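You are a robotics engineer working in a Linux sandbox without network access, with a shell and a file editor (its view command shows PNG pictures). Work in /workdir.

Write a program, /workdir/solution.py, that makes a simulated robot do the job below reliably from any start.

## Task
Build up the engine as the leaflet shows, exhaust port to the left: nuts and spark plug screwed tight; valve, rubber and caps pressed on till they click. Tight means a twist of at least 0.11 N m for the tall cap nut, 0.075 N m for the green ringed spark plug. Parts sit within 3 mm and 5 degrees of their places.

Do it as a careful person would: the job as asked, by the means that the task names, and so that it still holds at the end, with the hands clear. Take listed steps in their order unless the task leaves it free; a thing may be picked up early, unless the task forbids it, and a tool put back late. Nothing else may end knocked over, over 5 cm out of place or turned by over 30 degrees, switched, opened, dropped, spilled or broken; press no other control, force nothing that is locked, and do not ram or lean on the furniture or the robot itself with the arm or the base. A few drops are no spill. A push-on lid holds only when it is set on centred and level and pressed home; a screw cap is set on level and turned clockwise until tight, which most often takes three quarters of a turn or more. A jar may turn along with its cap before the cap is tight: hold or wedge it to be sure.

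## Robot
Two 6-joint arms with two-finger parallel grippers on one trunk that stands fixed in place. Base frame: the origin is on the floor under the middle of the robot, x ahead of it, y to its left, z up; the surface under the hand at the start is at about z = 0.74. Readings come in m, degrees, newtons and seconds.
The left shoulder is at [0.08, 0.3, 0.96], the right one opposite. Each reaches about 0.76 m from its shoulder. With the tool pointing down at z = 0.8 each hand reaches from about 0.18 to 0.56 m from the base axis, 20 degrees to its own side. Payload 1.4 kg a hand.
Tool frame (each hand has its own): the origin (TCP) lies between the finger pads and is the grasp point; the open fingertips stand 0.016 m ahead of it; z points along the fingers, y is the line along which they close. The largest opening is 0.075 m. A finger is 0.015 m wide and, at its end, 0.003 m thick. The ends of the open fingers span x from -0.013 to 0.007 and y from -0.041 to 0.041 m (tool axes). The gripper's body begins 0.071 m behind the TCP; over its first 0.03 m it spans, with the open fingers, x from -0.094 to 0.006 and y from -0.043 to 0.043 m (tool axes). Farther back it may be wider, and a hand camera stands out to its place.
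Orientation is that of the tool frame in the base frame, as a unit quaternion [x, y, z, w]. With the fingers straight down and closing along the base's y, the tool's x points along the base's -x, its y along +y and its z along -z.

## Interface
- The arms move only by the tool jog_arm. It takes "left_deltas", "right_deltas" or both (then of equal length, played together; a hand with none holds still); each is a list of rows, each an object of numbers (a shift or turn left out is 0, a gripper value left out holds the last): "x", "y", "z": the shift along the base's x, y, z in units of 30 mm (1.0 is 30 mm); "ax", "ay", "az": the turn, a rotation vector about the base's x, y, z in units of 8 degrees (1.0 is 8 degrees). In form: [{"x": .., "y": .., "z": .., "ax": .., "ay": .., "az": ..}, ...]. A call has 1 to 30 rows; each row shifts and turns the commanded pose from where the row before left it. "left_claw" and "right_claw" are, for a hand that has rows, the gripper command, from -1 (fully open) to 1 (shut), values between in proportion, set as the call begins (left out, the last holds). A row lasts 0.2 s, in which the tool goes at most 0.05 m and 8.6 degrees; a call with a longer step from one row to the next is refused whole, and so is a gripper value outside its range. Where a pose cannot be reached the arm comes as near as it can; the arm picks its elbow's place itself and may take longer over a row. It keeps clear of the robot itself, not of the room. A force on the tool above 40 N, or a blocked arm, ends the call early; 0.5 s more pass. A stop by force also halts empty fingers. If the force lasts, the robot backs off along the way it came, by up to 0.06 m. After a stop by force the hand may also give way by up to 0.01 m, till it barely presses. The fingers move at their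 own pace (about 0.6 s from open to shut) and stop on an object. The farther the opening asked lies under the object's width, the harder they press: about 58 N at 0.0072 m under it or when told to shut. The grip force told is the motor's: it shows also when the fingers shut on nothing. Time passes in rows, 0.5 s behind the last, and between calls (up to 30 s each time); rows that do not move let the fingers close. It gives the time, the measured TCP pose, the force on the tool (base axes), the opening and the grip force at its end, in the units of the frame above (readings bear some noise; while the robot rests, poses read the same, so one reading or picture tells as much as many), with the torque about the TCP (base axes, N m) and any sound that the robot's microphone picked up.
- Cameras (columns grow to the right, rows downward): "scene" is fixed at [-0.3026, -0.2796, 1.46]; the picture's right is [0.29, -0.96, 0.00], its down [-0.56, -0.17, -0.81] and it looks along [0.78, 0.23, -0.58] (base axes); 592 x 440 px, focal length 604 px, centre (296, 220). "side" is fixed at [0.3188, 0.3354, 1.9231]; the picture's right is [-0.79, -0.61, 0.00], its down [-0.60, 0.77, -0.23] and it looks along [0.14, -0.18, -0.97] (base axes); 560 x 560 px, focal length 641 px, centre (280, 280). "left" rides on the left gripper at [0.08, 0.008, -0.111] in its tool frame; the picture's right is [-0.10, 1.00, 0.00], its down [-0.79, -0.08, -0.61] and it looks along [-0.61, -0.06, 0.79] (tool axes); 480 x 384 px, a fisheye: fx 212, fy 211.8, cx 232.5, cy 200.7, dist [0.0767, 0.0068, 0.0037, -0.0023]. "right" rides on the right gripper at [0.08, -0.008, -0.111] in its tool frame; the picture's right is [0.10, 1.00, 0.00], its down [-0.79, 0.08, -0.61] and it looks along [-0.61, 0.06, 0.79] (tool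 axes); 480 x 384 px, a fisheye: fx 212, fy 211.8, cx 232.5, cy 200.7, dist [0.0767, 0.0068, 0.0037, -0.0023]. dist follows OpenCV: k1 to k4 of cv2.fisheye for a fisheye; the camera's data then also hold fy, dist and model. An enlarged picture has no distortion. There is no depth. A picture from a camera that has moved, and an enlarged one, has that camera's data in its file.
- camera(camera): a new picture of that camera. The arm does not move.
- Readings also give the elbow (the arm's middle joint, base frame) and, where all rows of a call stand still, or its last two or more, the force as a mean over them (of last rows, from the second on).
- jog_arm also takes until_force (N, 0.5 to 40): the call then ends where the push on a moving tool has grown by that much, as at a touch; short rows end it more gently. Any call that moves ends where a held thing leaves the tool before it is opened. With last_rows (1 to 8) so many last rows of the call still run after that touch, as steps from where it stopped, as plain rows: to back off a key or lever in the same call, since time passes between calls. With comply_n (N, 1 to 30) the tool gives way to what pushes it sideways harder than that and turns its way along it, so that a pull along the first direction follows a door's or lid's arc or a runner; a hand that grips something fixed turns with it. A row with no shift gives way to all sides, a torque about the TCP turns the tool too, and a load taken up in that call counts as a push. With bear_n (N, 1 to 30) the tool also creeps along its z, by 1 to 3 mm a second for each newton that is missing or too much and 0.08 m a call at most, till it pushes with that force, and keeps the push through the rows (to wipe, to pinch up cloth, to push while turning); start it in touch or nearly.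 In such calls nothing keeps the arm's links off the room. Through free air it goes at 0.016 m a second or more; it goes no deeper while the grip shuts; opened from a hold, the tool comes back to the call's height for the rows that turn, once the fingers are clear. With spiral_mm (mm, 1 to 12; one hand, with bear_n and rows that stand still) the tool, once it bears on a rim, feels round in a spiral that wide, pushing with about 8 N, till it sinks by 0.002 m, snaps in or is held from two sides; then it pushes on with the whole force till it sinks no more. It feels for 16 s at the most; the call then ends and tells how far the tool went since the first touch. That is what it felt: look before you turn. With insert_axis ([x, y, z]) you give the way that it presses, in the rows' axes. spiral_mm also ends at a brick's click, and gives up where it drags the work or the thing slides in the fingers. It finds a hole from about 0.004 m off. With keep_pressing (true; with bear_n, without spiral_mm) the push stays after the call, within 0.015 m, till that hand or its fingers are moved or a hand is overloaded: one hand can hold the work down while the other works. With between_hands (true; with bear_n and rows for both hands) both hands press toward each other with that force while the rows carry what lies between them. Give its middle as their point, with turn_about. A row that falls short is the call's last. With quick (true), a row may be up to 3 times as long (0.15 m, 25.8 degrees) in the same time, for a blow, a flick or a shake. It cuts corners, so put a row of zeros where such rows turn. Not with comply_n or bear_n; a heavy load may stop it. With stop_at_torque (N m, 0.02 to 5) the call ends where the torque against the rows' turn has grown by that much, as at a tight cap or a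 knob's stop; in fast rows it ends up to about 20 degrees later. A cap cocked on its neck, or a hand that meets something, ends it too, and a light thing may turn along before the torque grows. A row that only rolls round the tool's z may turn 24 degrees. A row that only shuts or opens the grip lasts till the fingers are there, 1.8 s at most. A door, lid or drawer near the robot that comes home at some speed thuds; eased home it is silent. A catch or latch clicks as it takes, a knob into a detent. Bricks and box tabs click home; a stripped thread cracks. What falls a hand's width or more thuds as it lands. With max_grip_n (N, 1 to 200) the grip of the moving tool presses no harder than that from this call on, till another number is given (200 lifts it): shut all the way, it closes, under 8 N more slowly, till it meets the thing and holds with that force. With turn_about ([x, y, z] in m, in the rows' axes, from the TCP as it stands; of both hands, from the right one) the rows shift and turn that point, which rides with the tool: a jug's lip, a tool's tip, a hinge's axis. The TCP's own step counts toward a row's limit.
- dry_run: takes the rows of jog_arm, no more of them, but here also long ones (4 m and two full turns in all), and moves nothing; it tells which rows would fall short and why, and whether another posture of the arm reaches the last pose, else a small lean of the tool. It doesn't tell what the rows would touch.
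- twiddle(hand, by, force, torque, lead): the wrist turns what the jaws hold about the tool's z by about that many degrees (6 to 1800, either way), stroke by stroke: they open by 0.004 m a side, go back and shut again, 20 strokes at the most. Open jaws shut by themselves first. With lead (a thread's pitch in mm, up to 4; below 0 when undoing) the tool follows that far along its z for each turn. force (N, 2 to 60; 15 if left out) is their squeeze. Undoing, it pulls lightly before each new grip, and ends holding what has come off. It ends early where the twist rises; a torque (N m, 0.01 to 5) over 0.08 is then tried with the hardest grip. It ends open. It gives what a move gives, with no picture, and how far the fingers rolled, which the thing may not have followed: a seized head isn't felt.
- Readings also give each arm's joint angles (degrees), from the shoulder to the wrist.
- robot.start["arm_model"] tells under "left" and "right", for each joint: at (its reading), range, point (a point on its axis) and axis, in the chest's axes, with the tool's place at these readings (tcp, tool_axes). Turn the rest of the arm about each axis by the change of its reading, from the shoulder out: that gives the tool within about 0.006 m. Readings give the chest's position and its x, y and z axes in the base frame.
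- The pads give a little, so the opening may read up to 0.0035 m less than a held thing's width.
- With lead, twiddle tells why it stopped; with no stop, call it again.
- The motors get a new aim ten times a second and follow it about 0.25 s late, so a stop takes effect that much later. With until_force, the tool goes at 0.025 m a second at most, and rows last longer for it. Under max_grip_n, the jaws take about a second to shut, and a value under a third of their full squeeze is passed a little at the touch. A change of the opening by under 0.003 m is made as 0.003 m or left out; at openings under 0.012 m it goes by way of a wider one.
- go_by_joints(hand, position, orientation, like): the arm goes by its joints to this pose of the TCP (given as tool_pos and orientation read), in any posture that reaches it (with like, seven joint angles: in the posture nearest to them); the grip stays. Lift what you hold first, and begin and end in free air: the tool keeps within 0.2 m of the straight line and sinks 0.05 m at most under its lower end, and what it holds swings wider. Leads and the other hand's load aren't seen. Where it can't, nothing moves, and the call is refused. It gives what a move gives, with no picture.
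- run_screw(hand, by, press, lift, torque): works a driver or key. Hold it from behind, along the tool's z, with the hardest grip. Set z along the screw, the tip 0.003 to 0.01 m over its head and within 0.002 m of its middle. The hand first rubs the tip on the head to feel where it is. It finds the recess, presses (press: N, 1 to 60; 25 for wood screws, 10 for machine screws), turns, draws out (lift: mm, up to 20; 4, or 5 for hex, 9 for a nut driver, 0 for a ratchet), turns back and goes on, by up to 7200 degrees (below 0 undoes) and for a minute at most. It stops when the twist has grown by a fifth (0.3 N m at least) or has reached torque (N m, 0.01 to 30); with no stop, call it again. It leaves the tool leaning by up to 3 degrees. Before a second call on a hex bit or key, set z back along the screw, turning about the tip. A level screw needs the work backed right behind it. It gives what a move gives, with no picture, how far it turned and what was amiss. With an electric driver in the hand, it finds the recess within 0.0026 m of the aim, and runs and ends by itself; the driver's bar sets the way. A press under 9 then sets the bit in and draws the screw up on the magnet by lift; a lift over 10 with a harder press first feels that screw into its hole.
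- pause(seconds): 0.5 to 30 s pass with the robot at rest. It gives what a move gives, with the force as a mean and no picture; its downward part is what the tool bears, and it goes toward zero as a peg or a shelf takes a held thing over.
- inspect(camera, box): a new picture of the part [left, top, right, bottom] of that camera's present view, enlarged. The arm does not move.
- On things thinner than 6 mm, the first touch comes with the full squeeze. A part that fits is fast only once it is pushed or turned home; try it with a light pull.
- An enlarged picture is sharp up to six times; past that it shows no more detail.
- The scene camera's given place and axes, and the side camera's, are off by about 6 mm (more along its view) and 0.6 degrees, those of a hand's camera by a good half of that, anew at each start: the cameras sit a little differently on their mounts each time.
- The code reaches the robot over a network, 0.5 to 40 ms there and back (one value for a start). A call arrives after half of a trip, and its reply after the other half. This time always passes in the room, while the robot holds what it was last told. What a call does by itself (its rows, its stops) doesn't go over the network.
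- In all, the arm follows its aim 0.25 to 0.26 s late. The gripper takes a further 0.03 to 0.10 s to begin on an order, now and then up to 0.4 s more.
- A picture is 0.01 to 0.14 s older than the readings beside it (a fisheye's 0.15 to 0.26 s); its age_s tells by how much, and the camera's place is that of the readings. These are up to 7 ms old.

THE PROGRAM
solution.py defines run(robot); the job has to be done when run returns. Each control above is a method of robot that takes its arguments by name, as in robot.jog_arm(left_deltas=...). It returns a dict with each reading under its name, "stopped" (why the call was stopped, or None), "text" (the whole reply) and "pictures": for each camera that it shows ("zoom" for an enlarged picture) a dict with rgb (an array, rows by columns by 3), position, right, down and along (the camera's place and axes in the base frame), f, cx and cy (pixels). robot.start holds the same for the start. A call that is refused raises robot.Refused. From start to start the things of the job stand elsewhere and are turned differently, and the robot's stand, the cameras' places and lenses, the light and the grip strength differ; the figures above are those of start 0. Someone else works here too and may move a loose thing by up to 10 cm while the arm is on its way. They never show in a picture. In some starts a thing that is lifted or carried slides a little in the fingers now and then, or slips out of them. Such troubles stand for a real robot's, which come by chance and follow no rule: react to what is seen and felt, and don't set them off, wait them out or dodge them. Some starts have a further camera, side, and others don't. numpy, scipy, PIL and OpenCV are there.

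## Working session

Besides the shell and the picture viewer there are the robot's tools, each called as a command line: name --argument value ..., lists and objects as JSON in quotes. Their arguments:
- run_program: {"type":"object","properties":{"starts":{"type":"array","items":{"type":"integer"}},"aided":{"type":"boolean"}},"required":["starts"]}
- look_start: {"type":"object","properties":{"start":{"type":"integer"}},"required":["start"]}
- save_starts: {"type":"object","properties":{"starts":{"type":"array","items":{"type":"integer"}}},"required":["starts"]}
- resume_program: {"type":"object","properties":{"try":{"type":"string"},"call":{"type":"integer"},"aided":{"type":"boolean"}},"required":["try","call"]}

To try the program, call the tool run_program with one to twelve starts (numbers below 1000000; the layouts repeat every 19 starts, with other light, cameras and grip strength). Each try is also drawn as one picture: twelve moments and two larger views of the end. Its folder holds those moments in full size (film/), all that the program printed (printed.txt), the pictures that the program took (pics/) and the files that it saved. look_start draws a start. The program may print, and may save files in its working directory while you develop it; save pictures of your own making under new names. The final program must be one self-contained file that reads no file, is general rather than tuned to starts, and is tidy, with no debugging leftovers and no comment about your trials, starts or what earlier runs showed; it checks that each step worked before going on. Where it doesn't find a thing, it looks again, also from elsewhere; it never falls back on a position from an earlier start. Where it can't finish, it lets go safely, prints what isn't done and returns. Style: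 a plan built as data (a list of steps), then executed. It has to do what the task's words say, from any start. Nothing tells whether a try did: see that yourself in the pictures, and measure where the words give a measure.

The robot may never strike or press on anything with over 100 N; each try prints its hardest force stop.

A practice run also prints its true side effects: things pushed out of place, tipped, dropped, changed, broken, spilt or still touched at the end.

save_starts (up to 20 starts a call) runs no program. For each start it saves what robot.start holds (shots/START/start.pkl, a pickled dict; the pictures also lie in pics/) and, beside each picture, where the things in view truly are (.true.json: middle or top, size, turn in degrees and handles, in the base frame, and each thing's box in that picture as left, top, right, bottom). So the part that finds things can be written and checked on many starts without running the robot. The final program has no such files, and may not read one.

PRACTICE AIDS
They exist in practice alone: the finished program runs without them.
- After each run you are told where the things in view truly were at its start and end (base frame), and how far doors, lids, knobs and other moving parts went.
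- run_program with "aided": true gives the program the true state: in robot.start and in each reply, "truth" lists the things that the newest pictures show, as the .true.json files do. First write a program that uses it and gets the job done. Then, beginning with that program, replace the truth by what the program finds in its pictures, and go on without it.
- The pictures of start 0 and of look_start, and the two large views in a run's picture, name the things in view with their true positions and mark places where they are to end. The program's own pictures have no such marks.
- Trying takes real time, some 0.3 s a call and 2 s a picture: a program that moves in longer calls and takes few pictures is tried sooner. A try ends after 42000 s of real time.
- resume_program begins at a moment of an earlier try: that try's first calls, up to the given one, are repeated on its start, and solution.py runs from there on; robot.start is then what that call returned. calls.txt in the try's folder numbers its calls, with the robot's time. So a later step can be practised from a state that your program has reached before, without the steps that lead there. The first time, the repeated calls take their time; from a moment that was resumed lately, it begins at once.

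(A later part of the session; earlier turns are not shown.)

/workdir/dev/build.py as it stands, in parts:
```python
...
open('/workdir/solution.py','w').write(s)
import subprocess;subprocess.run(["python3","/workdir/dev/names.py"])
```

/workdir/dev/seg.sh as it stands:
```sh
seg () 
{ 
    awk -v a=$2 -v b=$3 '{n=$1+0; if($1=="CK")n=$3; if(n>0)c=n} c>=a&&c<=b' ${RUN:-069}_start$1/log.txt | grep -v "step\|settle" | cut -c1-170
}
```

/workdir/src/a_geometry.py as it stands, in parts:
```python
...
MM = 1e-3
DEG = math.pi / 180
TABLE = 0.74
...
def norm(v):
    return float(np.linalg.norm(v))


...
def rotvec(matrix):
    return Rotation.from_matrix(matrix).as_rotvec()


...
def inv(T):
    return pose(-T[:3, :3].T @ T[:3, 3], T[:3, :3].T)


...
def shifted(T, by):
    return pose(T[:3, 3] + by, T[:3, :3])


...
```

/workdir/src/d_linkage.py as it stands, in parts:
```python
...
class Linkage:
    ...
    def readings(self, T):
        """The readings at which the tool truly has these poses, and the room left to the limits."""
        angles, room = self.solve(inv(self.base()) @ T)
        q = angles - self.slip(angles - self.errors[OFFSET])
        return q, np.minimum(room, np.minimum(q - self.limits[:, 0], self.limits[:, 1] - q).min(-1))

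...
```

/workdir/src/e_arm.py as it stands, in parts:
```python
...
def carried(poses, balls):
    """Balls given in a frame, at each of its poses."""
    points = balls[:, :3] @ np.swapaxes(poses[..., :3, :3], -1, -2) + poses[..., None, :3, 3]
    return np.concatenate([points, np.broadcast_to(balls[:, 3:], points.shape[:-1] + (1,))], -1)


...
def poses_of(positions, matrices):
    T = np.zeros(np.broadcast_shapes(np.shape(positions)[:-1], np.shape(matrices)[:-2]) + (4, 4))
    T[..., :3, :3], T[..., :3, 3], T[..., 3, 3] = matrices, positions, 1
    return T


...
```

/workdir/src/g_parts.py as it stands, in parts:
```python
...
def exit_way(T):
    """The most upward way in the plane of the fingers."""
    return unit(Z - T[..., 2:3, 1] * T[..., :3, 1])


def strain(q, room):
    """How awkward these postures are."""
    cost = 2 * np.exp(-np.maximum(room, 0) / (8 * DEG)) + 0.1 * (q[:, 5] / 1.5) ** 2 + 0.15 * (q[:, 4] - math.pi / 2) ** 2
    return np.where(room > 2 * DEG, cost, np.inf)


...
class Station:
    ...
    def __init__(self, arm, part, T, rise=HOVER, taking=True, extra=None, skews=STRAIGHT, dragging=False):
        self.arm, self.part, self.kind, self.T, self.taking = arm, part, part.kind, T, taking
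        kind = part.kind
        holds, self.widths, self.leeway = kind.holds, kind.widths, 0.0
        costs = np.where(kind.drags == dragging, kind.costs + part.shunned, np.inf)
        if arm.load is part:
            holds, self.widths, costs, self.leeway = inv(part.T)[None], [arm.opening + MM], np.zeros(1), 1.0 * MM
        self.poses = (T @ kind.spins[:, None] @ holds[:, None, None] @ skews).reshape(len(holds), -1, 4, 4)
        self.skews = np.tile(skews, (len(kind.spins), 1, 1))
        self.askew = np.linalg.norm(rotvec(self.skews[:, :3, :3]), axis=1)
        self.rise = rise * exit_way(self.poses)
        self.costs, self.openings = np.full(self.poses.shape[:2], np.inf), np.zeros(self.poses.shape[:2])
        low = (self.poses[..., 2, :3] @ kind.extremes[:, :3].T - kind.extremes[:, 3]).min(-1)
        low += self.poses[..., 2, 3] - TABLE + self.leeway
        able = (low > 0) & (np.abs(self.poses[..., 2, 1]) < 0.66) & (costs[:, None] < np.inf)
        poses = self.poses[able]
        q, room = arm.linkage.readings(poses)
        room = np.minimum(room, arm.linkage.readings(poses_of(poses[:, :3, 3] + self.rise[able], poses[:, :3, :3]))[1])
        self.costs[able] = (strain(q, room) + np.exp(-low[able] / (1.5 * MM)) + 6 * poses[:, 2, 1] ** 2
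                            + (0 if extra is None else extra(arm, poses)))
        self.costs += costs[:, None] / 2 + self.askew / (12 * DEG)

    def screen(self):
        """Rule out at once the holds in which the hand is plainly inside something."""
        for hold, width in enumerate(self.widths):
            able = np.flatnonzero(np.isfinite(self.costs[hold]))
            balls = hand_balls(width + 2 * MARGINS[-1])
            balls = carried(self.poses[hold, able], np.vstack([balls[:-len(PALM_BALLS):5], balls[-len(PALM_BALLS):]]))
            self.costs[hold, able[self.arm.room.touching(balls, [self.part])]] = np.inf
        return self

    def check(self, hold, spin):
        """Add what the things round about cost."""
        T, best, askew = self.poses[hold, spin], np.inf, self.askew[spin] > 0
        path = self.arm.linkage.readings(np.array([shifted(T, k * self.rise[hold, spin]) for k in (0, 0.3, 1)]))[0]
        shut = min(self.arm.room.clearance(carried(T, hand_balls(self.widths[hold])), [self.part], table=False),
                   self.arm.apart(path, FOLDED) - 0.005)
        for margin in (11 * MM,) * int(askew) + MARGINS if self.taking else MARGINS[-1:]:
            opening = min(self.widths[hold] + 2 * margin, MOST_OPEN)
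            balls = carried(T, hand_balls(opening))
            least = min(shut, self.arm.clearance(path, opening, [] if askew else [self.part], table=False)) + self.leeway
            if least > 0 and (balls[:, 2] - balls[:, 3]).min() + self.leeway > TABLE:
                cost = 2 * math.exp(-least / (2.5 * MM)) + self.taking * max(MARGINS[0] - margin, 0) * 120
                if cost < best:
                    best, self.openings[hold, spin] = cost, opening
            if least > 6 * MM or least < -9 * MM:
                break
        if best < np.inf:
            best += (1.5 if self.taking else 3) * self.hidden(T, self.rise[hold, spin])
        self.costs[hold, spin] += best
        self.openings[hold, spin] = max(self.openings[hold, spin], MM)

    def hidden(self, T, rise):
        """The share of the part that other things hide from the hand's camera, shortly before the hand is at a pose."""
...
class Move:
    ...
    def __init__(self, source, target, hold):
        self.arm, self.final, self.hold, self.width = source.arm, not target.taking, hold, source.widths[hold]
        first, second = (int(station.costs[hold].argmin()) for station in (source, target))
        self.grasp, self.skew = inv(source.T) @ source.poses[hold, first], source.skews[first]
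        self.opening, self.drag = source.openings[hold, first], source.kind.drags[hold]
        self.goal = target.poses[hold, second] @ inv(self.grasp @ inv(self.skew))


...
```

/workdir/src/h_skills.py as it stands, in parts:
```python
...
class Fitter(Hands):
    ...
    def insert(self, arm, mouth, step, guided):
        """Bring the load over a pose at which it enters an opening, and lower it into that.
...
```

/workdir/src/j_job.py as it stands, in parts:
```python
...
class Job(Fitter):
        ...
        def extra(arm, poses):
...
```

```bash
cd /workdir; cat src/c_vision.py src/gr_finder.py src/gs_survey.py
```

```text
# ---------------------------------------------------------------- fitting shapes to pictures

class Frame:
    """A pose within a parent frame, with what is known of it before a fit."""

    fuzz = 0.05  # by how many pixels its outline may seem too large or too small

    def __init__(self, T, parent=None, shape=None):
        self.T, self.parent, self.shape = T.copy(), parent, shape
        self.prior, self.info, self.spread = self.T, np.zeros((6, 6)), np.zeros((6, 6))

    def world(self):
        return self.T if self.parent is None else self.parent.world() @ self.T

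    def chain(self):
        return [self] + ([] if self.parent is None else self.parent.chain())

    def doubt(self, shift, turn_by, axes=None):
        """Take the pose as known to these standard deviations, along its own axes or the given ones."""
        sigma = np.r_[np.broadcast_to(shift, 3), np.broadcast_to(turn_by, 3)]
        R = np.eye(3) if axes is None else axes.T @ self.world()[:3, :3]
        both = np.kron(np.eye(2), R)
        self.prior, self.info = self.T.copy(), both.T @ np.diag(sigma ** -2.0) @ both
        return self


class View:
    """A pinhole picture, taken from a frame whose axes are right, down and along."""

    def __init__(self, picture, frame):
        self.rgb, self.frame = picture["rgb"], frame
        self.f, self.centre = float(picture["f"]), np.array([picture["cx"], picture["cy"]]) - 0.5
        self.size = np.array(self.rgb.shape[1::-1])
        self.maps, self.covers = {}, []

    @property
    @functools.lru_cache(maxsize=6)
    def soft(self):
        return cv2.GaussianBlur(self.rgb.astype(np.float32), (0, 0), 0.7)

    def eye(self):
        return self.frame.world()[:3, 3]

    def project(self, points):
        p = apply(inv(self.frame.world()), points)
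        return p[..., :2] / np.maximum(p[..., 2:], 1e-3) * self.f + self.centre

    def inside(self, pixels, border=3):
        return np.all((pixels >= border) & (pixels < self.size - 1 - border), axis=-1)

    def ray(self, pixels):
        flat = (np.asarray(pixels, float) - self.centre) / self.f
        return unit(np.concatenate([flat, np.ones_like(flat[..., :1])], -1)) @ self.frame.world()[:3, :3].T

    def on_level(self, pixels, z):
        ray = self.ray(pixels)
        return self.eye() + ray * (z - self.eye()[2]) / np.minimum(ray[..., 2:], -1e-3)

    def pixel_size(self, point):
        return float(apply(inv(self.frame.world()), point)[2]) / self.f

    def normals(self, points, along):
        """Pixels of edge points, the normals there, and how squarely each edge is seen."""
        pixels = self.project(points)
        step = self.project(points + along * 1e-4) - pixels
        square = np.linalg.norm(np.cross(unit(points - self.eye()), along), axis=1)
        return pixels, unit(step) @ np.array([[0.0, 1], [-1, 0]]), square

    def steps(self, pixels, normals, reach):
        """The offsets and strengths of colour steps along each normal."""
        offsets = np.arange(-reach - 2, reach + 3, dtype=np.float32)
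        profile = 0
        for side in (-1.2, 0, 1.2):
            centre = pixels + side * normals[:, ::-1] * [1, -1]
            grid = (centre[:, None] + offsets[None, :, None] * normals[:, None]).astype(np.float32)
            profile = profile + cv2.remap(self.soft, grid, None, cv2.INTER_LINEAR,
                                          borderMode=cv2.BORDER_REPLICATE) / 3
        change = np.linalg.norm(profile[:, 2:] - profile[:, :-2], axis=2)
        before, peak, after = change[:, :-2], change[:, 1:-1], change[:, 2:]
        is_peak = (peak > before) & (peak >= after)
        exact = offsets[2:-2] + 0.5 * (after - before) / np.maximum(2 * peak - before - after, 1e-3) * is_peak
        contrast = np.maximum(peak - 2.5, 0) / (profile[:, 2:-2].mean(2) + 40)
        strength = is_peak * contrast / (contrast + 0.06)
        best = np.argsort(-strength, axis=1)[:, :6]
        return np.take_along_axis(exact, best, 1), np.take_along_axis(strength, best, 1)

    def edge_maps(self, shrink):
        """How strongly an edge of each of eight directions lies at or next to each pixel."""
        if shrink not in self.maps:
            small = cv2.resize(self.soft, None, fx=1 / shrink, fy=1 / shrink, interpolation=cv2.INTER_AREA)
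            gx, gy = (cv2.Sobel(small, cv2.CV_32F, k, 1 - k) / 4 for k in (1, 0))
            xx, xy, yy = (np.einsum("ijk,ijk->ij", a, b) for a, b in ((gx, gx), (gx, gy), (gy, gy)))
            contrast = np.maximum(np.sqrt(xx + yy) - 3, 0) / (small.mean(2) + 40)
            strength = contrast / (contrast + 0.1) / (xx + yy + 1e-3) ** 3
            maps = []
            for c, s in polygon(1.0, 16)[:8].astype(np.float32):
                response = strength * (c * c * xx + 2 * c * s * xy + s * s * yy) ** 3
                maps.append(cv2.GaussianBlur(response, (0, 0), 0.7))
            self.maps[shrink] = maps
        return self.maps[shrink]


def unhidden(eye, points, covers, owner=None):
    """Which of the points the covering bodies leave in sight."""
    seen = np.ones(len(points), bool)
    for body in covers:
        if not seen.any():
            break
        back = inv(body.world())
        grow = -0.25 * MM if body is owner else getattr(body, "halo", -0.25 * MM)
        seen[seen] = ~body.shape.hides(apply(back, eye), apply(back, points[seen]), grow)
    return seen


def past_balls(eye, points, balls):
    """Which of the points these balls (rows of x, y, z and radius) leave in sight."""
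    rays, ways = unit(points - eye)[:, None], balls[:, :3] - eye
    along = np.maximum(np.sum(rays * ways, -1, keepdims=True), 0)
    return np.all(np.linalg.norm(ways - along * rays, axis=-1) > 1.3 * balls[:, 3], axis=1)


def visible(view, body, covers, most, border=4):
    """The edge points of a body that a view shows: their numbers, points and directions in its frame."""
    T = body.world()
    points, along, exists = body.shape.outline(apply(inv(T), view.eye()))
    pixels, _, square = view.normals(apply(T, points), along @ T[:3, :3].T)
    keep = np.flatnonzero(exists & view.inside(pixels, border) & (square > 0.3))
    keep = keep[thinned(len(keep), 3 * most)]
    covers = [body] + [c for c in dict.fromkeys(view.covers + list(covers)) if c is not body]
    keep = keep[unhidden(view.eye(), apply(T, points[keep]), covers, body)]
    keep = keep[thinned(len(keep), most)]
    return keep, points[keep], along[keep]


def thinned(count, most):
    return np.sort(np.argsort(np.arange(count) * 0.618034 % 1)[:most])


class Trace:
    """The edges of one body in one view, with the colour steps found near them."""

    def __init__(self, view, body, covers, reach, most):
        self.view, self.body = view, body
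        self.numbers, self.points, along = visible(view, body, covers, most)
        T = body.world()
        self.pixels, self.normals, _ = view.normals(apply(T, self.points), along @ T[:3, :3].T)
        self.offsets = self.strengths = np.zeros((0, 1))
        self.swell, self.outward, self.reach = 0.0, np.zeros(0), 4
        if len(self.points):
            grain = view.pixel_size(apply(T, self.points.mean(0)))
            self.reach = int(np.clip(reach / max(grain, 1e-5), 4, 36))
            self.offsets, self.strengths = view.steps(self.pixels, self.normals, self.reach)
            spokes = self.pixels - self.pixels.mean(0)
            self.outward = np.sum(spokes * self.normals, 1) / (np.linalg.norm(spokes, axis=1).mean() + 1)

    def match(self, sigma):
        """The distance from each edge point to its likeliest step, and the belief in that step."""
        moved = np.sum((self.view.project(apply(self.body.world(), self.points)) - self.pixels) * self.normals, 1)
        errors = self.offsets - (moved + self.swell * self.outward)[:, None]
        belief = self.strengths * np.exp(-0.5 * (errors / sigma) ** 2)
        best = belief.argmax(1)[:, None]
        return np.take_along_axis(errors, best, 1)[:, 0], np.take_along_axis(belief, best, 1)[:, 0]

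    def pull(self):
        """The world points, and how a shift of each moves its pixel along the normal."""
        world = apply(self.body.world(), self.points)
        camera = self.view.frame.world()
        p = apply(inv(camera), world)
        slope = np.c_[self.normals, -np.sum(self.normals * p[:, :2], 1) / p[:, 2]] * self.view.f / p[:, 2:]
        return world, slope @ camera[:3, :3].T

    def jacobian(self, free):
        world, slope = self.pull()
        J = np.zeros((len(world), 6 * len(free)))
        for k, frame in enumerate(free):
            sign = (frame in self.body.chain()) - (frame in self.view.frame.chain())
            if sign:
                T = frame.world()
                J[:, 6 * k:6 * k + 6] = sign * np.c_[slope @ T[:3, :3], np.cross(world - T[:3, 3], slope) @ T[:3, :3]]
        return J


def fit(pairs, free, covers=(), reach=2.5 * MM, most=350):
    """Move the free frames till each (view, body) pair's edges lie on colour steps.

    Gives for each pair the share of its edge points that found a step, and how many there were."""
    size = 6 * len(free)
    for span, finest, shares in ((reach, 1.6, np.linspace(1, 0, 6)), (0, 0.8, (0.6, 0.4, 0.2, 0, 0))):
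        traces = [Trace(view, body, covers, span, most) for view, body in pairs]
        for share in shares:
            total = np.diag(np.r_[np.zeros(size), [trace.body.fuzz ** -2 for trace in traces]])
            push = -total @ np.r_[np.zeros(size), [trace.swell for trace in traces]]
            for trace, column in zip(traces, np.eye(len(traces))):
                if len(trace.points):
                    sigma = finest * (0.6 * trace.reach / finest) ** share
                    errors, belief = trace.match(sigma)
                    weight = belief / (belief + 0.25) / max(sigma, 1.0) ** 2 / (1 + len(errors) / 150)
                    J = np.hstack([trace.jacobian(free), np.outer(trace.outward, column)])
                    total += J.T @ (J * weight[:, None])
                    push += J.T @ (weight * errors)
            for k, frame in enumerate(free):
                own = slice(6 * k, 6 * k + 6)
                total[own, own] += frame.info
                push[own] -= frame.info @ between(frame.prior, frame.T)
            step = np.linalg.solve(total, push)
            for k, frame in enumerate(free):
                frame.T = nudge(frame.T, step[6 * k:6 * k + 6])
            for trace, change in zip(traces, step[size:]):
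                trace.swell += change
    spread = np.linalg.inv(total)
    for k, frame in enumerate(free):
        frame.spread = spread[6 * k:6 * k + 6, 6 * k:6 * k + 6]
    return [(float(np.mean(np.minimum(t.match(1.2)[1] / 0.5, 1))) if len(t.points) else 0.0, len(t.points))
            for t in traces]


def overall(results):
    """The match of all the pairs of a fit together."""
    return sum(match * edges for match, edges in results) / (sum(edges for _, edges in results) + 1)


def gather(layers, pixels, reach):
    """The mean of each pixel's layer round that pixel, for every shift up to reach."""
    total = np.zeros((2 * reach + 1,) * 2, np.float32)
    for layer, (u, v) in zip(layers, np.round(pixels).astype(int).tolist()):
        top, left = max(v - reach, 0), max(u - reach, 0)
        patch = layer[top:max(v + reach + 1, 0), left:max(u + reach + 1, 0)]
        top, left = top - v + reach, left - u + reach
        total[top:top + patch.shape[0], left:left + patch.shape[1]] += patch
    return total / max(len(pixels), 1)


def edge_scores(view, pixels, normals, shrink, reach):
    maps = view.edge_maps(shrink)
    direction = np.round(np.arctan2(normals[:, 1], normals[:, 0]) * 8 / math.pi).astype(int) % 8
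    return gather([maps[d] for d in direction], (pixels + 0.5) / shrink - 0.5, reach)


def best_shift(scores, shrink):
    v, u = np.unravel_index(scores.argmax(), scores.shape)
    return float(scores[v, u]), (np.array([u, v]) - len(scores) // 2) * float(shrink)


def guesses(view, body, covers, motions, reach, shrink, keep=1, most=160):
    """Try world motions of a body, each with every small shift in the picture.

    Gives the best ones: the score, the motion, and the turn about the eye that makes the shift."""
    found, T = [], body.world()
    _, points, along = visible(view, body, covers, most, border=-reach * shrink // 2)
    if len(points) < 8:
        return [(0.0, np.eye(4), np.eye(4))]
    for motion in motions:
        world = apply(motion @ T, points)
        pixels, normals, _ = view.normals(world, along @ (motion @ T)[:3, :3].T)
        score, shift = best_shift(edge_scores(view, pixels, normals, shrink, reach), shrink)
        middle = pixels.mean(0)
        found.append((score, motion, about(view.eye(), swing(view.ray(middle), view.ray(middle + shift)))))
    return sorted(found, key=lambda item: -item[0])[:keep]


def refind(view, body, covers, motions, slack, shift, turn_by, axes):
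    """Fit a body that may be off by some slack, or by one of the motions. Gives its match and its edge count.

    Shift and turn_by are the doubts along the axes."""
    start, centre, results = body.T.copy(), body.centre(), []
    pixels = slack / view.pixel_size(centre)
    shrink = max(2, round(pixels / 20))
    for _, motion, glance in guesses(view, body, covers, motions, max(round(pixels / shrink), 2), shrink, keep=2):
        ray, way = unit(apply(glance @ motion, centre) - view.eye()), centre - view.eye()
        far = np.sum((way @ axes) * (ray @ axes) / np.square(shift)) / np.sum(np.square(ray @ axes / shift))
        body.T = start
        move_frame(body, shifted(motion, view.eye() + far * ray - apply(motion, centre)))
        fit([(view, body)], [body.doubt(shift, turn_by, axes)], covers, reach=2 * MM + body.shape.radius / 20)
        results.append((fit([(view, body)], [body], covers, MM)[0], body.T.copy()))
    result, body.T = max(results, key=lambda item: item[0][0])
    return result


def hunt(view, body, covers, pivot, axes, known):
    """Fit a body that has slipped about a pivot from many first guesses, the later ones drawn round the best so far.

    Gives its match; that of its present pose is known."""
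    chance, start, best = np.random.default_rng(0), body.T.copy(), (known, body.T.copy())
    for count in range(240):
        body.T = (start if count < 100 or count % 3 == 0 else best[1]).copy()
        shift, turn_by = chance.normal(0, [[5 * MM, 1.5 * MM, 5 * MM], [5 * DEG, 10 * DEG, 4 * DEG]]) @ axes.T
        move_frame(body, shifted(about(pivot, rot(turn_by)), shift))
        match = refind(view, body, covers, [np.eye(4)], 0.008, np.array([4, 2, 4]) * MM, 4 * DEG, axes)[0]
        best = max(best, (match - 0.5 * norm(gap(start, body.T)[3:]) ** 2, body.T), key=lambda result: result[0])
        if best[0] > 0.82:
            break
    body.T = best[1]
    trace('hunt', count, best[0], G6(start, body.T))
    return best[0]


def move_frame(frame, motion):
    """Move a frame by a motion given in base axes."""
< truncated lines 299-466 >
        def placed(rests, point, sink=0.0):
            poses = [shifted(T, point * [1, 1, 0]) for rest in rests for T in sort.turned(rest, step)]
            return [shifted(self.room.dropped(shape, T), (sort.lift - sink) * Z) for T in poses]

        def best(poses, slack):
            first = self.weigh(charts, shape, poses, slack)
            other = [item for item in first if angle(first[0][1][:3, 0] + 2 * first[0][1][:3, 2],
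                                                     item[1][:3, 0] + 2 * item[1][:3, 2]) > 50 * DEG]
            return first[:1] + other[:1]

        found = []
        for rest in sort.rests:
            middle = spot
            for slack in (0.008 + 0.6 * shape.radius, 0.3 * shape.radius)[:1 + (shape.radius > 0.1)]:
                middle = apply(best(placed([rest], middle), slack)[0][1], shape.middle)
            for sink in {0.0, sort.lift}:
                found += [(area, T, True) for area, T in best(placed([rest], middle, sink), 0.2 * shape.radius)]
        middle = apply(max(found, key=lambda item: item[0])[1], shape.middle)
        floors = self.room.floor(middle + level(polygon(shape.radius, 12), 0))
        if sort.slants and floors.max() > TABLE:
            found += [(area, T, False) for area, T in best(placed(sort.slants, middle), 0.3 * shape.radius)]
        if floors.max() > TABLE + 0.02:
            steep = [T for T in sort.rests + sort.slants if T[2, 2] > 0.7]
            for sink in (0.012, 0.027):
                found += [(area, T, False) for area, T in best(placed(steep, spot, sink), 0.6 * shape.radius)]
        return found

    def refine(self, charts, body, flat):
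        """Fit a body's edges. Gives the share of them that were found, and their number."""
        views = [chart.view for chart in charts]
        hands, pairs = [view.frame.parent for view in views], [(view, body) for view in views]
        before, covers = [hand.T for hand in hands], self.room.bodies + [self.room.trunk]
        slack, tilt = 0.003 + 0.04 * body.shape.radius, (0.7 if flat else 8) * DEG
        body.doubt((slack, slack, 0.0003 if flat else 0.004), (tilt, tilt, 6 * DEG), np.eye(3))
        free = [body] + [hand.doubt(0.6 * MM, 1e-4) for hand in hands]
        fit(pairs, free, covers, slack, 200)
        results = np.array(fit(pairs, free, covers, MM, 200))
        for hand, T in zip(hands, before):
            hand.T = T
        return results[:, 0] @ results[:, 1] / max(results[:, 1].sum(), 1), results[:, 1].mean()

    def clashes(self, body, others):
        inside = apply(body.T, (body.shape.skin[:, :3] + body.shape.middle) / 2)
        return any(np.mean(other.shape.distance(apply(inv(other.world()), inside)) < 0) > 0.05 for other in others)

    def judge(self, sort, spot, hint=None):
        """The best thing of a sort near a spot or at a hinted pose, or None."""
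        charts, shape = self.best_charts(spot, sort.shape.radius), sort.shape
        if not charts:
            return None
        full = 0.35 * np.prod(np.sort(shape.high - shape.low)[1:])

        def tried(T, flat):
            body = Part(sort, T)
            match, count = self.refine(charts, body, flat)
            area = self.weigh(charts, shape, [body.T], 1e-6)[0][0] / full
            body.flat, body.merit = flat, 0.5 + (match - 0.5) * min(count / 50, 1) + 0.2 * np.clip(area, 0, 1.5) + 0.03 * flat
            body.support = (match - 0.4) * count ** 0.5 + 3 * area + 0.3 * flat
            trace('  cand', sort.name, apply(inv(self.room.engine.T), body.centre()) * 1000, angle(body.T[:3, 2], Z) / DEG, flat, area, match, count, body.merit, body.support)
            return body

        found = self.candidates(charts, sort, spot) if hint is None else [(1.0, hint, True)]
        most = max(area for area, _, _ in found)
        bodies = [tried(T, flat) for area, T, flat in found if area > 0.25 * most > 0]
        solid = [body for body in self.room.bodies if body.name != "block"]
        bodies = [body for body in bodies if body.merit > 0.74 and not self.clashes(body, solid)]
        if bodies:
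            best = max(bodies, key=lambda body: body.merit)
            twins = [best.T @ twin for twin in sort.twins]
            twins = [T for T in twins if not best.flat or any(abs(T[2, 2] - rest[2, 2]) < 0.1 for rest in sort.rests)]
            return max([best] + [tried(T, best.flat) for T in twins], key=lambda body: body.support)
        return None

    def find(self, wanted, hints=(), spots=None):
        """Look for things of sorts that share their colours; the list names a sort once for each thing.

        Hints are pairs of a sort and a pose at which it is likely to be. With spots, it looks only there."""
        wanted, found = list(wanted), []
        for chart in self.charts:
            chart.found = chart.evidence(wanted[0].hues)
        results = [self.judge(sort, apply(T, sort.shape.middle), T) for sort, T in hints if sort in wanted]
        results += [self.judge(sort, spot) for sort in dict.fromkeys(wanted)
                    for spot in spots or self.spots(sort, 2 + 2 * len(wanted))]
        for body in sorted(filter(None, results), key=lambda body: -body.merit):
            if not self.clashes(body, found):
                trace(' found', body.name, apply(inv(self.room.engine.T), body.centre()) * 1000, angle(body.T[:3, 2], Z) / DEG, body.merit, body.kind in wanted)
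            if body.kind in wanted and not self.clashes(body, found):
                wanted.remove(body.kind)
                found.append(body)
                self.add(body)
        return found

    def align(self, bodies):
        """Make the places of the camera agree with each other on the big things."""
        engine = self.room.engine
        pairs = [(chart.view, body) for body in [engine] + bodies
                 for chart in self.best_charts(body.centre(), 0.7 * body.shape.radius, len(self.hands))]
        free = [hand.doubt(1.5 * MM, 0.25 * DEG) for hand in self.hands]
        for body in bodies:
            body.T = pose((*body.T[:2, 3], TABLE), rot(Z * heading(body.T[:3, 0])))
            free.append(body.doubt((0.003, 0.003, 1e-5), (1e-5, 1e-5, 0.02)))
        fit(pairs, free, self.room.bodies, 4 * MM, 250)


# ---------------------------------------------------------------- finding the things on the bench

FIXTURES = [BLOCK, BOARD, RACK, LEAFLET]
BIG_THINGS = [[BLOCK, BOARD], [BASE_GASKET], [HEAD_GASKET], [RACK], [BARREL, HEAD], [LEAFLET]]
SMALL_THINGS = [[OIL_CAP, WASHER], [PLUG_CAP], [VALVE, RUBBER, PLUG], [NUT, DOWEL]]


class Survey(Eyes):
    """Looking over the bench."""

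    def __init__(self, robot):
        super().__init__(robot)
        self.eyes = []

    def things(self, *sorts):
        return [body for body in self.room.bodies if getattr(body, "kind", None) in sorts]

    def loose(self, kind):
        return [part for part in self.things(kind) if not part.fitted]

    def nearest_arm(self, point):
        return min(self.arms, key=lambda arm: norm(arm.linkage.foot - point))

    def bench_cells(self):
        grid = np.array(list(itertools.product(np.arange(-0.54, 0.53, 0.025), np.arange(-0.25, 0.33, 0.025))))
        cells = apply(self.engine.T, level(grid, 0.01))
        return cells[(cells[:, 0] > 0.18) & (self.engine.shape.distance(level(grid, 0.014)) > 0.003)]

    def scan(self, cells, times, far=(0.33, 0.45)):
        """Pictures that show each of these points from so many sides. The camera shuns the places of earlier scans."""
        wanted, tries, sides, earlier = np.full(len(cells), times), np.zeros(len(cells)), [], self.eyes
        apart = np.linalg.norm(cells[:, None] - cells, axis=2)

        def want(eyes):
            return sum(6 * np.exp(-np.sum((eyes - eye) ** 2, 1) / 0.12 ** 2) for eye in earlier)

        for _ in range(6 * times):
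            worth = wanted * (tries < times)
            if worth.sum() < max(len(cells) / 30, 1):
                return
            chosen = np.argmax((apart < 0.2) @ worth * (worth > 0))
            target = cells[chosen]
            tries[apart[chosen] < 0.09] += 1
            arm = self.nearest_arm(target)
            arm.other.park()
            covers = self.covers(arm) + [self.room.trunk]
            if not arm.face(target, far, (45, 90), want, lambda eye: unhidden(eye, target[None], covers)[0]):
                continue
            views = [arm.picture(target, 0.3)]
            earlier.append(views[0].eye())
            way = earlier[-1] - cells
            local = apply(inv(views[0].frame.world()), cells)
            todo = (wanted > 0) & (np.linalg.norm(way, axis=1) < 0.55) & (unit(way)[:, 2] > 0.6)
            todo &= np.all(np.abs(local[:, :2]) < local[:, 2:] * [1.3, 1.0], axis=1)
            for side in sides:
                todo &= np.sum(side * unit(way), 1) < math.cos(15 * DEG)
            todo[todo] = unhidden(earlier[-1], cells[todo], covers + views[0].covers)
            todo &= past_balls(earlier[-1], cells, views[0].limbs)
            sides.append(np.zeros_like(cells))
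            while todo.any() and len(views) < 9:
                gain = (apart < 0.1) @ (todo * 1.0) * todo
                if gain.max() < 6 and len(views) > 1:
                    break
                views.append(arm.picture(cells[todo & (apart[gain.argmax()] < 0.1)].mean(0), 0.11))
                shown = todo & views[-1].inside(views[-1].project(cells), 25)
                wanted[shown] -= 1
                sides[-1][shown] = unit(way[shown])
                todo[shown], todo[gain.argmax()] = False, False
            yield from views

    def close_views(self, part, count):
        """A wide and a close picture of a part from each of so many sides; one of them shows an end of it."""
        point, radius, axis, ways = part.centre(), part.shape.radius, part.world()[:3, 2], []
        ring = point + level(np.vstack([polygon(0.7 * radius, 6), [0, 0]]), 0)

        def want(eyes):
            way = unit(eyes - point)
            return sum((5 * np.exp(-np.sum((way - old) ** 2, 1) / 0.35 ** 2) for old in ways), 3 * np.maximum(0.6 - abs(way @ axis), 0))

        for _ in range(count):
            for share, arm in itertools.product((0.8, 0.4), sorted(self.arms, key=lambda one: norm(one.linkage.foot - point))):
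                covers = [body for body in self.room.bodies if body.shape.distance(apply(inv(body.world()), point[None]))[0] > 0
                          and body is not part] + [self.room.trunk]
                arm.other.park()
                if arm.face(point, (0.17 + radius, 0.3 + radius), (40, 90), want, lambda eye: unhidden(eye, ring, covers).mean() > share):
                    yield from (arm.picture(point, 0.2), arm.picture(point, radius + 0.025))
                    ways.append(unit(apply(arm.hand.T, arm.mount[:3, 3]) - point))
                    break

    def hints(self):
        """Where things are likely to be, going by those that have been found."""
        hints = []
        for board in self.things(BOARD):
            hints += [(WASHER, board.T @ pose((x * MM, y * MM, 0.015))) for x, y in WASHER_RIBS]
            hints += [(NUT, board.T @ pose((x * MM, y * MM, 0.008))) for x, y in PEGS[:4]]
        for gasket in self.loose(BASE_GASKET) + self.loose(HEAD_GASKET):
            hints += [(RACK, pose((*gasket.T[:2, 3], TABLE), rot(Z * (heading(gasket.T[:3, 0]) + k * math.pi / 2))) @ pose(0.06 * X))
                      for k in range(4)]
        return hints

    def finder(self, views):
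        for arm in self.arms:
            if arm.bench is None and any(view.arm is arm for view in views):
                arm.bench = bench_tint([view for view in views if view.arm is arm], self.bench_cells())
        return Finder(self.room, views)

    def survey(self, cells, far=(0.33, 0.45)):
        """Look over these points of the bench for all the things that are not yet known."""
        views = list(self.scan(cells, 2, far))
        self.room.bodies = [body for body in self.room.bodies if body.name != "unknown"]
        finder = self.finder(views)
        for groups in (BIG_THINGS, SMALL_THINGS):
            for group in groups:
                wanted = [sort for sort in group for _ in range(sort.count - len(self.things(sort)))]
                if wanted:
                    finder.find(wanted, self.hints())
            if groups is BIG_THINGS:
                finder.align(self.things(*FIXTURES))

    def find_port(self, barrel, views):
        """Turn the barrel by quarter turns, till its exhaust port is where the pictures show it."""
        evidence, quarters = np.zeros(4), [turn(Z, k * math.pi / 2) for k in range(4)]
        for view in views:
            bare = Body("barrel", BARE_BARREL, barrel.T)
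            covers = [bare] + [body for body in self.room.bodies if body is not barrel]
            fit([(view, bare)], [bare.doubt(2 * MM, 0.5 * DEG)], covers, reach=4 * MM)
            for k, quarter in enumerate(quarters):
                port = Body("port", PORT, bare.T @ quarter)
                match, edges = fit([(view, port)], [port.doubt(0.2 * MM, 0.1 * DEG)], covers, MM)[0]
                evidence[k] += (match - 0.55) * edges
            trace('port', evidence)
            if evidence.max() > max(np.sort(evidence)[-2], 0) + 25:
                break
        barrel.T = barrel.T @ quarters[evidence.argmax()]

    def look_at(self, part):
        """Find a loose part anew from close by, however it lies. Gives None if it is not there."""
        further = self.close_views(part, 5)
        views = list(itertools.islice(further, 4))
        if not views:
            return part
        self.room.bodies.remove(part)
        finder = self.finder(views)
        finder.align([body for body in self.things(*FIXTURES) if norm(body.centre() - part.centre()) < 0.25])
        found = finder.find([part.kind], [(part.kind, part.rested(self.room))], [part.centre()])
        if found and found[0].merit < 0.8:
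            self.room.bodies.remove(found.pop())
        if found and part.kind is BARREL:
            self.find_port(found[0], itertools.islice(itertools.chain(views, further), 1, None, 2))
        for view in views[1::2]: show(view, found, 'look at')
        trace('look at', part.name, [(gap(part.T, new.T) * np.repeat([1000, 1 / DEG], 3), round(float(new.merit), 2)) for new in found])
        return found[0] if found else None

    def search(self, kind, last):
        """Look for a part round the place where it was last known to be, and then all over the bench."""
        cells = self.bench_cells()
        nearby = [] if last is None else [(cells[np.linalg.norm((cells - last)[:, :2], axis=1) < 0.15], (0.26, 0.38))]
        for area, far in nearby + [(cells, (0.33, 0.45)), (cells, (0.26, 0.36))]:
            self.survey(area, far)
            for part in self.loose(kind):
                part = self.look_at(part)
                if part is not None:
                    return part
        raise Trouble(f"no {kind.name} is to be found")
```

```bash
cd /workdir; cat > /tmp/e1.py <<'E'
import sys;sys.path.insert(0,'/workdir/dev');from sub import *
f='src/g_parts.py'
cut(f,"        self.arm, self.part, self.kind, self.T, self.taking = arm, part, part.kind, T, taking\n","    def screen(self):",'''        self.arm, self.part, self.kind, self.T, self.rise, self.taking = arm, part, part.kind, T, rise, taking
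        kind = part.kind
        self.holds, self.widths, self.leeway = kind.holds, kind.widths, 0.0
        costs = np.where(kind.drags == dragging, kind.costs + part.shunned, np.inf)
        if arm.load is part:
            self.holds, self.widths, costs, self.leeway = inv(part.T)[None], [arm.opening + MM], np.zeros(1), 1.0 * MM
        self.spins, self.skews = np.repeat(kind.spins, len(skews), 0), np.tile(skews, (len(kind.spins), 1, 1))
        self.askew = np.linalg.norm(rotvec(self.skews[:, :3, :3]), axis=1)
        self.costs, self.openings = np.full((2, len(self.holds), len(self.spins)), [[[np.inf]], [[0.0]]])
        for chunk in np.array_split(np.arange(len(self.holds)), self.costs.size // 10000 + 1):
            poses = self.tool(chunk[:, None], np.arange(len(self.spins)))
            low = (poses[..., 2, :3] @ kind.extremes[:, :3].T - kind.extremes[:, 3]).min(-1)
            low += poses[..., 2, 3] - TABLE + self.leeway
            able = (low > 0) & (np.abs(poses[..., 2, 1]) < 0.66) & (costs[chunk, None] < np.inf)
            poses, (holds, spins) = poses[able], np.nonzero(able)
            q, room = arm.linkage.readings(poses)
            room = np.minimum(room, arm.linkage.readings(poses_of(poses[:, :3, 3] + rise * exit_way(poses), poses[:, :3, :3]))[1])
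            self.costs[chunk[holds], spins] = (strain(q, room) + np.exp(-low[able] / (1.5 * MM)) + 6 * poses[:, 2, 1] ** 2
                                               + (0 if extra is None else extra(arm, poses)))
        self.costs += costs[:, None] / 2 + self.askew / (12 * DEG)

    def tool(self, hold, spin):
        """The hand's pose in a hold, with the part at one of its spins."""
        return self.T @ self.spins[spin] @ self.holds[hold] @ self.skews[spin]

''')
sub(f,"carried(self.poses[hold, able],","carried(self.tool(hold, able),")
sub(f,'''        T, best, askew = self.poses[hold, spin], np.inf, self.askew[spin] > 0
        path = self.arm.linkage.readings(np.array([shifted(T, k * self.rise[hold, spin]) for k in (0, 0.3, 1)]))[0]''','''        T, best, askew = self.tool(hold, spin), np.inf, self.askew[spin] > 0
        rise = self.rise * exit_way(T)
        path = self.arm.linkage.readings(np.array([shifted(T, k * rise) for k in (0, 0.3, 1)]))[0]''')
sub(f,"self.hidden(T, self.rise[hold, spin])","self.hidden(T, rise)")
sub(f,"inv(source.T) @ source.poses[hold, first]","inv(source.T) @ source.tool(hold, first)")
sub(f,"target.poses[hold, second] @","target.tool(hold, second) @")
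E
python3 /tmp/e1.py; grep -n "\.poses\b" src/*.py; cd dev; python3 t90.py
```

```text
libs (77, 77)
base (87, 87)
run (111, 111)
look_at 125 111 (145, 145) 0.9 
search 273 176 (201, 201) 2.4 
```

```bash
cd /workdir/runs; . ../dev/seg.sh; RUN=073 seg 41 680 830 | cut -c1-200 | head -110
```

```text
683 look at head gasket [(array([ 0.56, -0.01,  0.25, -0.01,  0.04,  0.01]), 1.11)]
683 plan head gasket 1.97 [('left', 'hold 26 lean 42', 'skew 0', 33, [-0.0, 0.0, 0.16], 1.0)]
687 level [-0.52  0.29  1.08  0.13 -0.01  0.02]
688 examine head gasket 0.98 [ 0.19  0.72  0.52  0.33 -0.    0.11]
690 examine head gasket 0.99 [-0.59 -0.89  0.68 -0.26 -0.02 -0.06]
692 examine head gasket 0.99 [ 0.19  0.11 -0.17 -0.01 -0.02 -0.01]
696 grip 17.40 of 18.71 16.60 [ 0.13  0.01  0.02 -0.58  0.43  1.09]
head gasket: the left arm was stopped: stopped in row 8 (left hand): the held thing left the tool; the commanded pose is now the measured one
CK call 697 t 816 cpu 115 trouble
706 look at head gasket [(array([ -6.77,  -0.89, -34.65,   0.03,  -0.11,   1.48]), 1.11)]
706 plan head gasket 2.73 [('left', 'hold 11 lean 42', 'skew 0', 33, [0.0, -0.0, 0.16], 1.0)]
710 level [-0.52  0.34  1.03  0.14 -0.22 -0.08]
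711 examine head gasket 0.98 [ 0.45  0.54  0.72  0.22 -0.14  0.01]
713 examine head gasket 0.99 [-0.48  0.08  0.25  0.02 -0.06  0.08]
715 examine head gasket 0.99 [ 0.61  1.36 -0.41  0.1  -0.13 -0.04]
721 grip 18.10 of 18.71 16.20 [ 0.52  0.04 -0.74  0.31  0.74  1.79]
723 load head gasket 0.72 249 [ 1.94  2.54  1.3  -2.09  0.31  3.25] opening 17.40
724 load head gasket 0.82 232 [ -6.81  -2.64 -12.01   0.34  10.97   1.16] opening 17.40
727 load head gasket 0.48 255 [ 3.6   2.42  7.35 -1.57  0.71  3.75] opening 17.40
728 load head gasket 0.62 181 [  1.69  -5.43 -21.6   -1.61  -2.24  -4.05] opening 17.40
730 load head gasket 0.21 214 [-10.24   2.39  -5.24   1.48  10.11   2.21] opening 17.40
731 load head gasket 0.31 65 [-33.36  15.42  -7.29   1.76  33.26  -0.82] opening 17.40
732 level [-0.28  0.46  0.76  0.16  0.02 -0.11]
head gasket: the left arm was stopped: stopped in row 11 (left hand): the held thing left the tool; the commanded pose is now the measured one
CK call 734 t 855 cpu 116 trouble
745 look at head gasket []
head gasket: no head gasket is to be found
```

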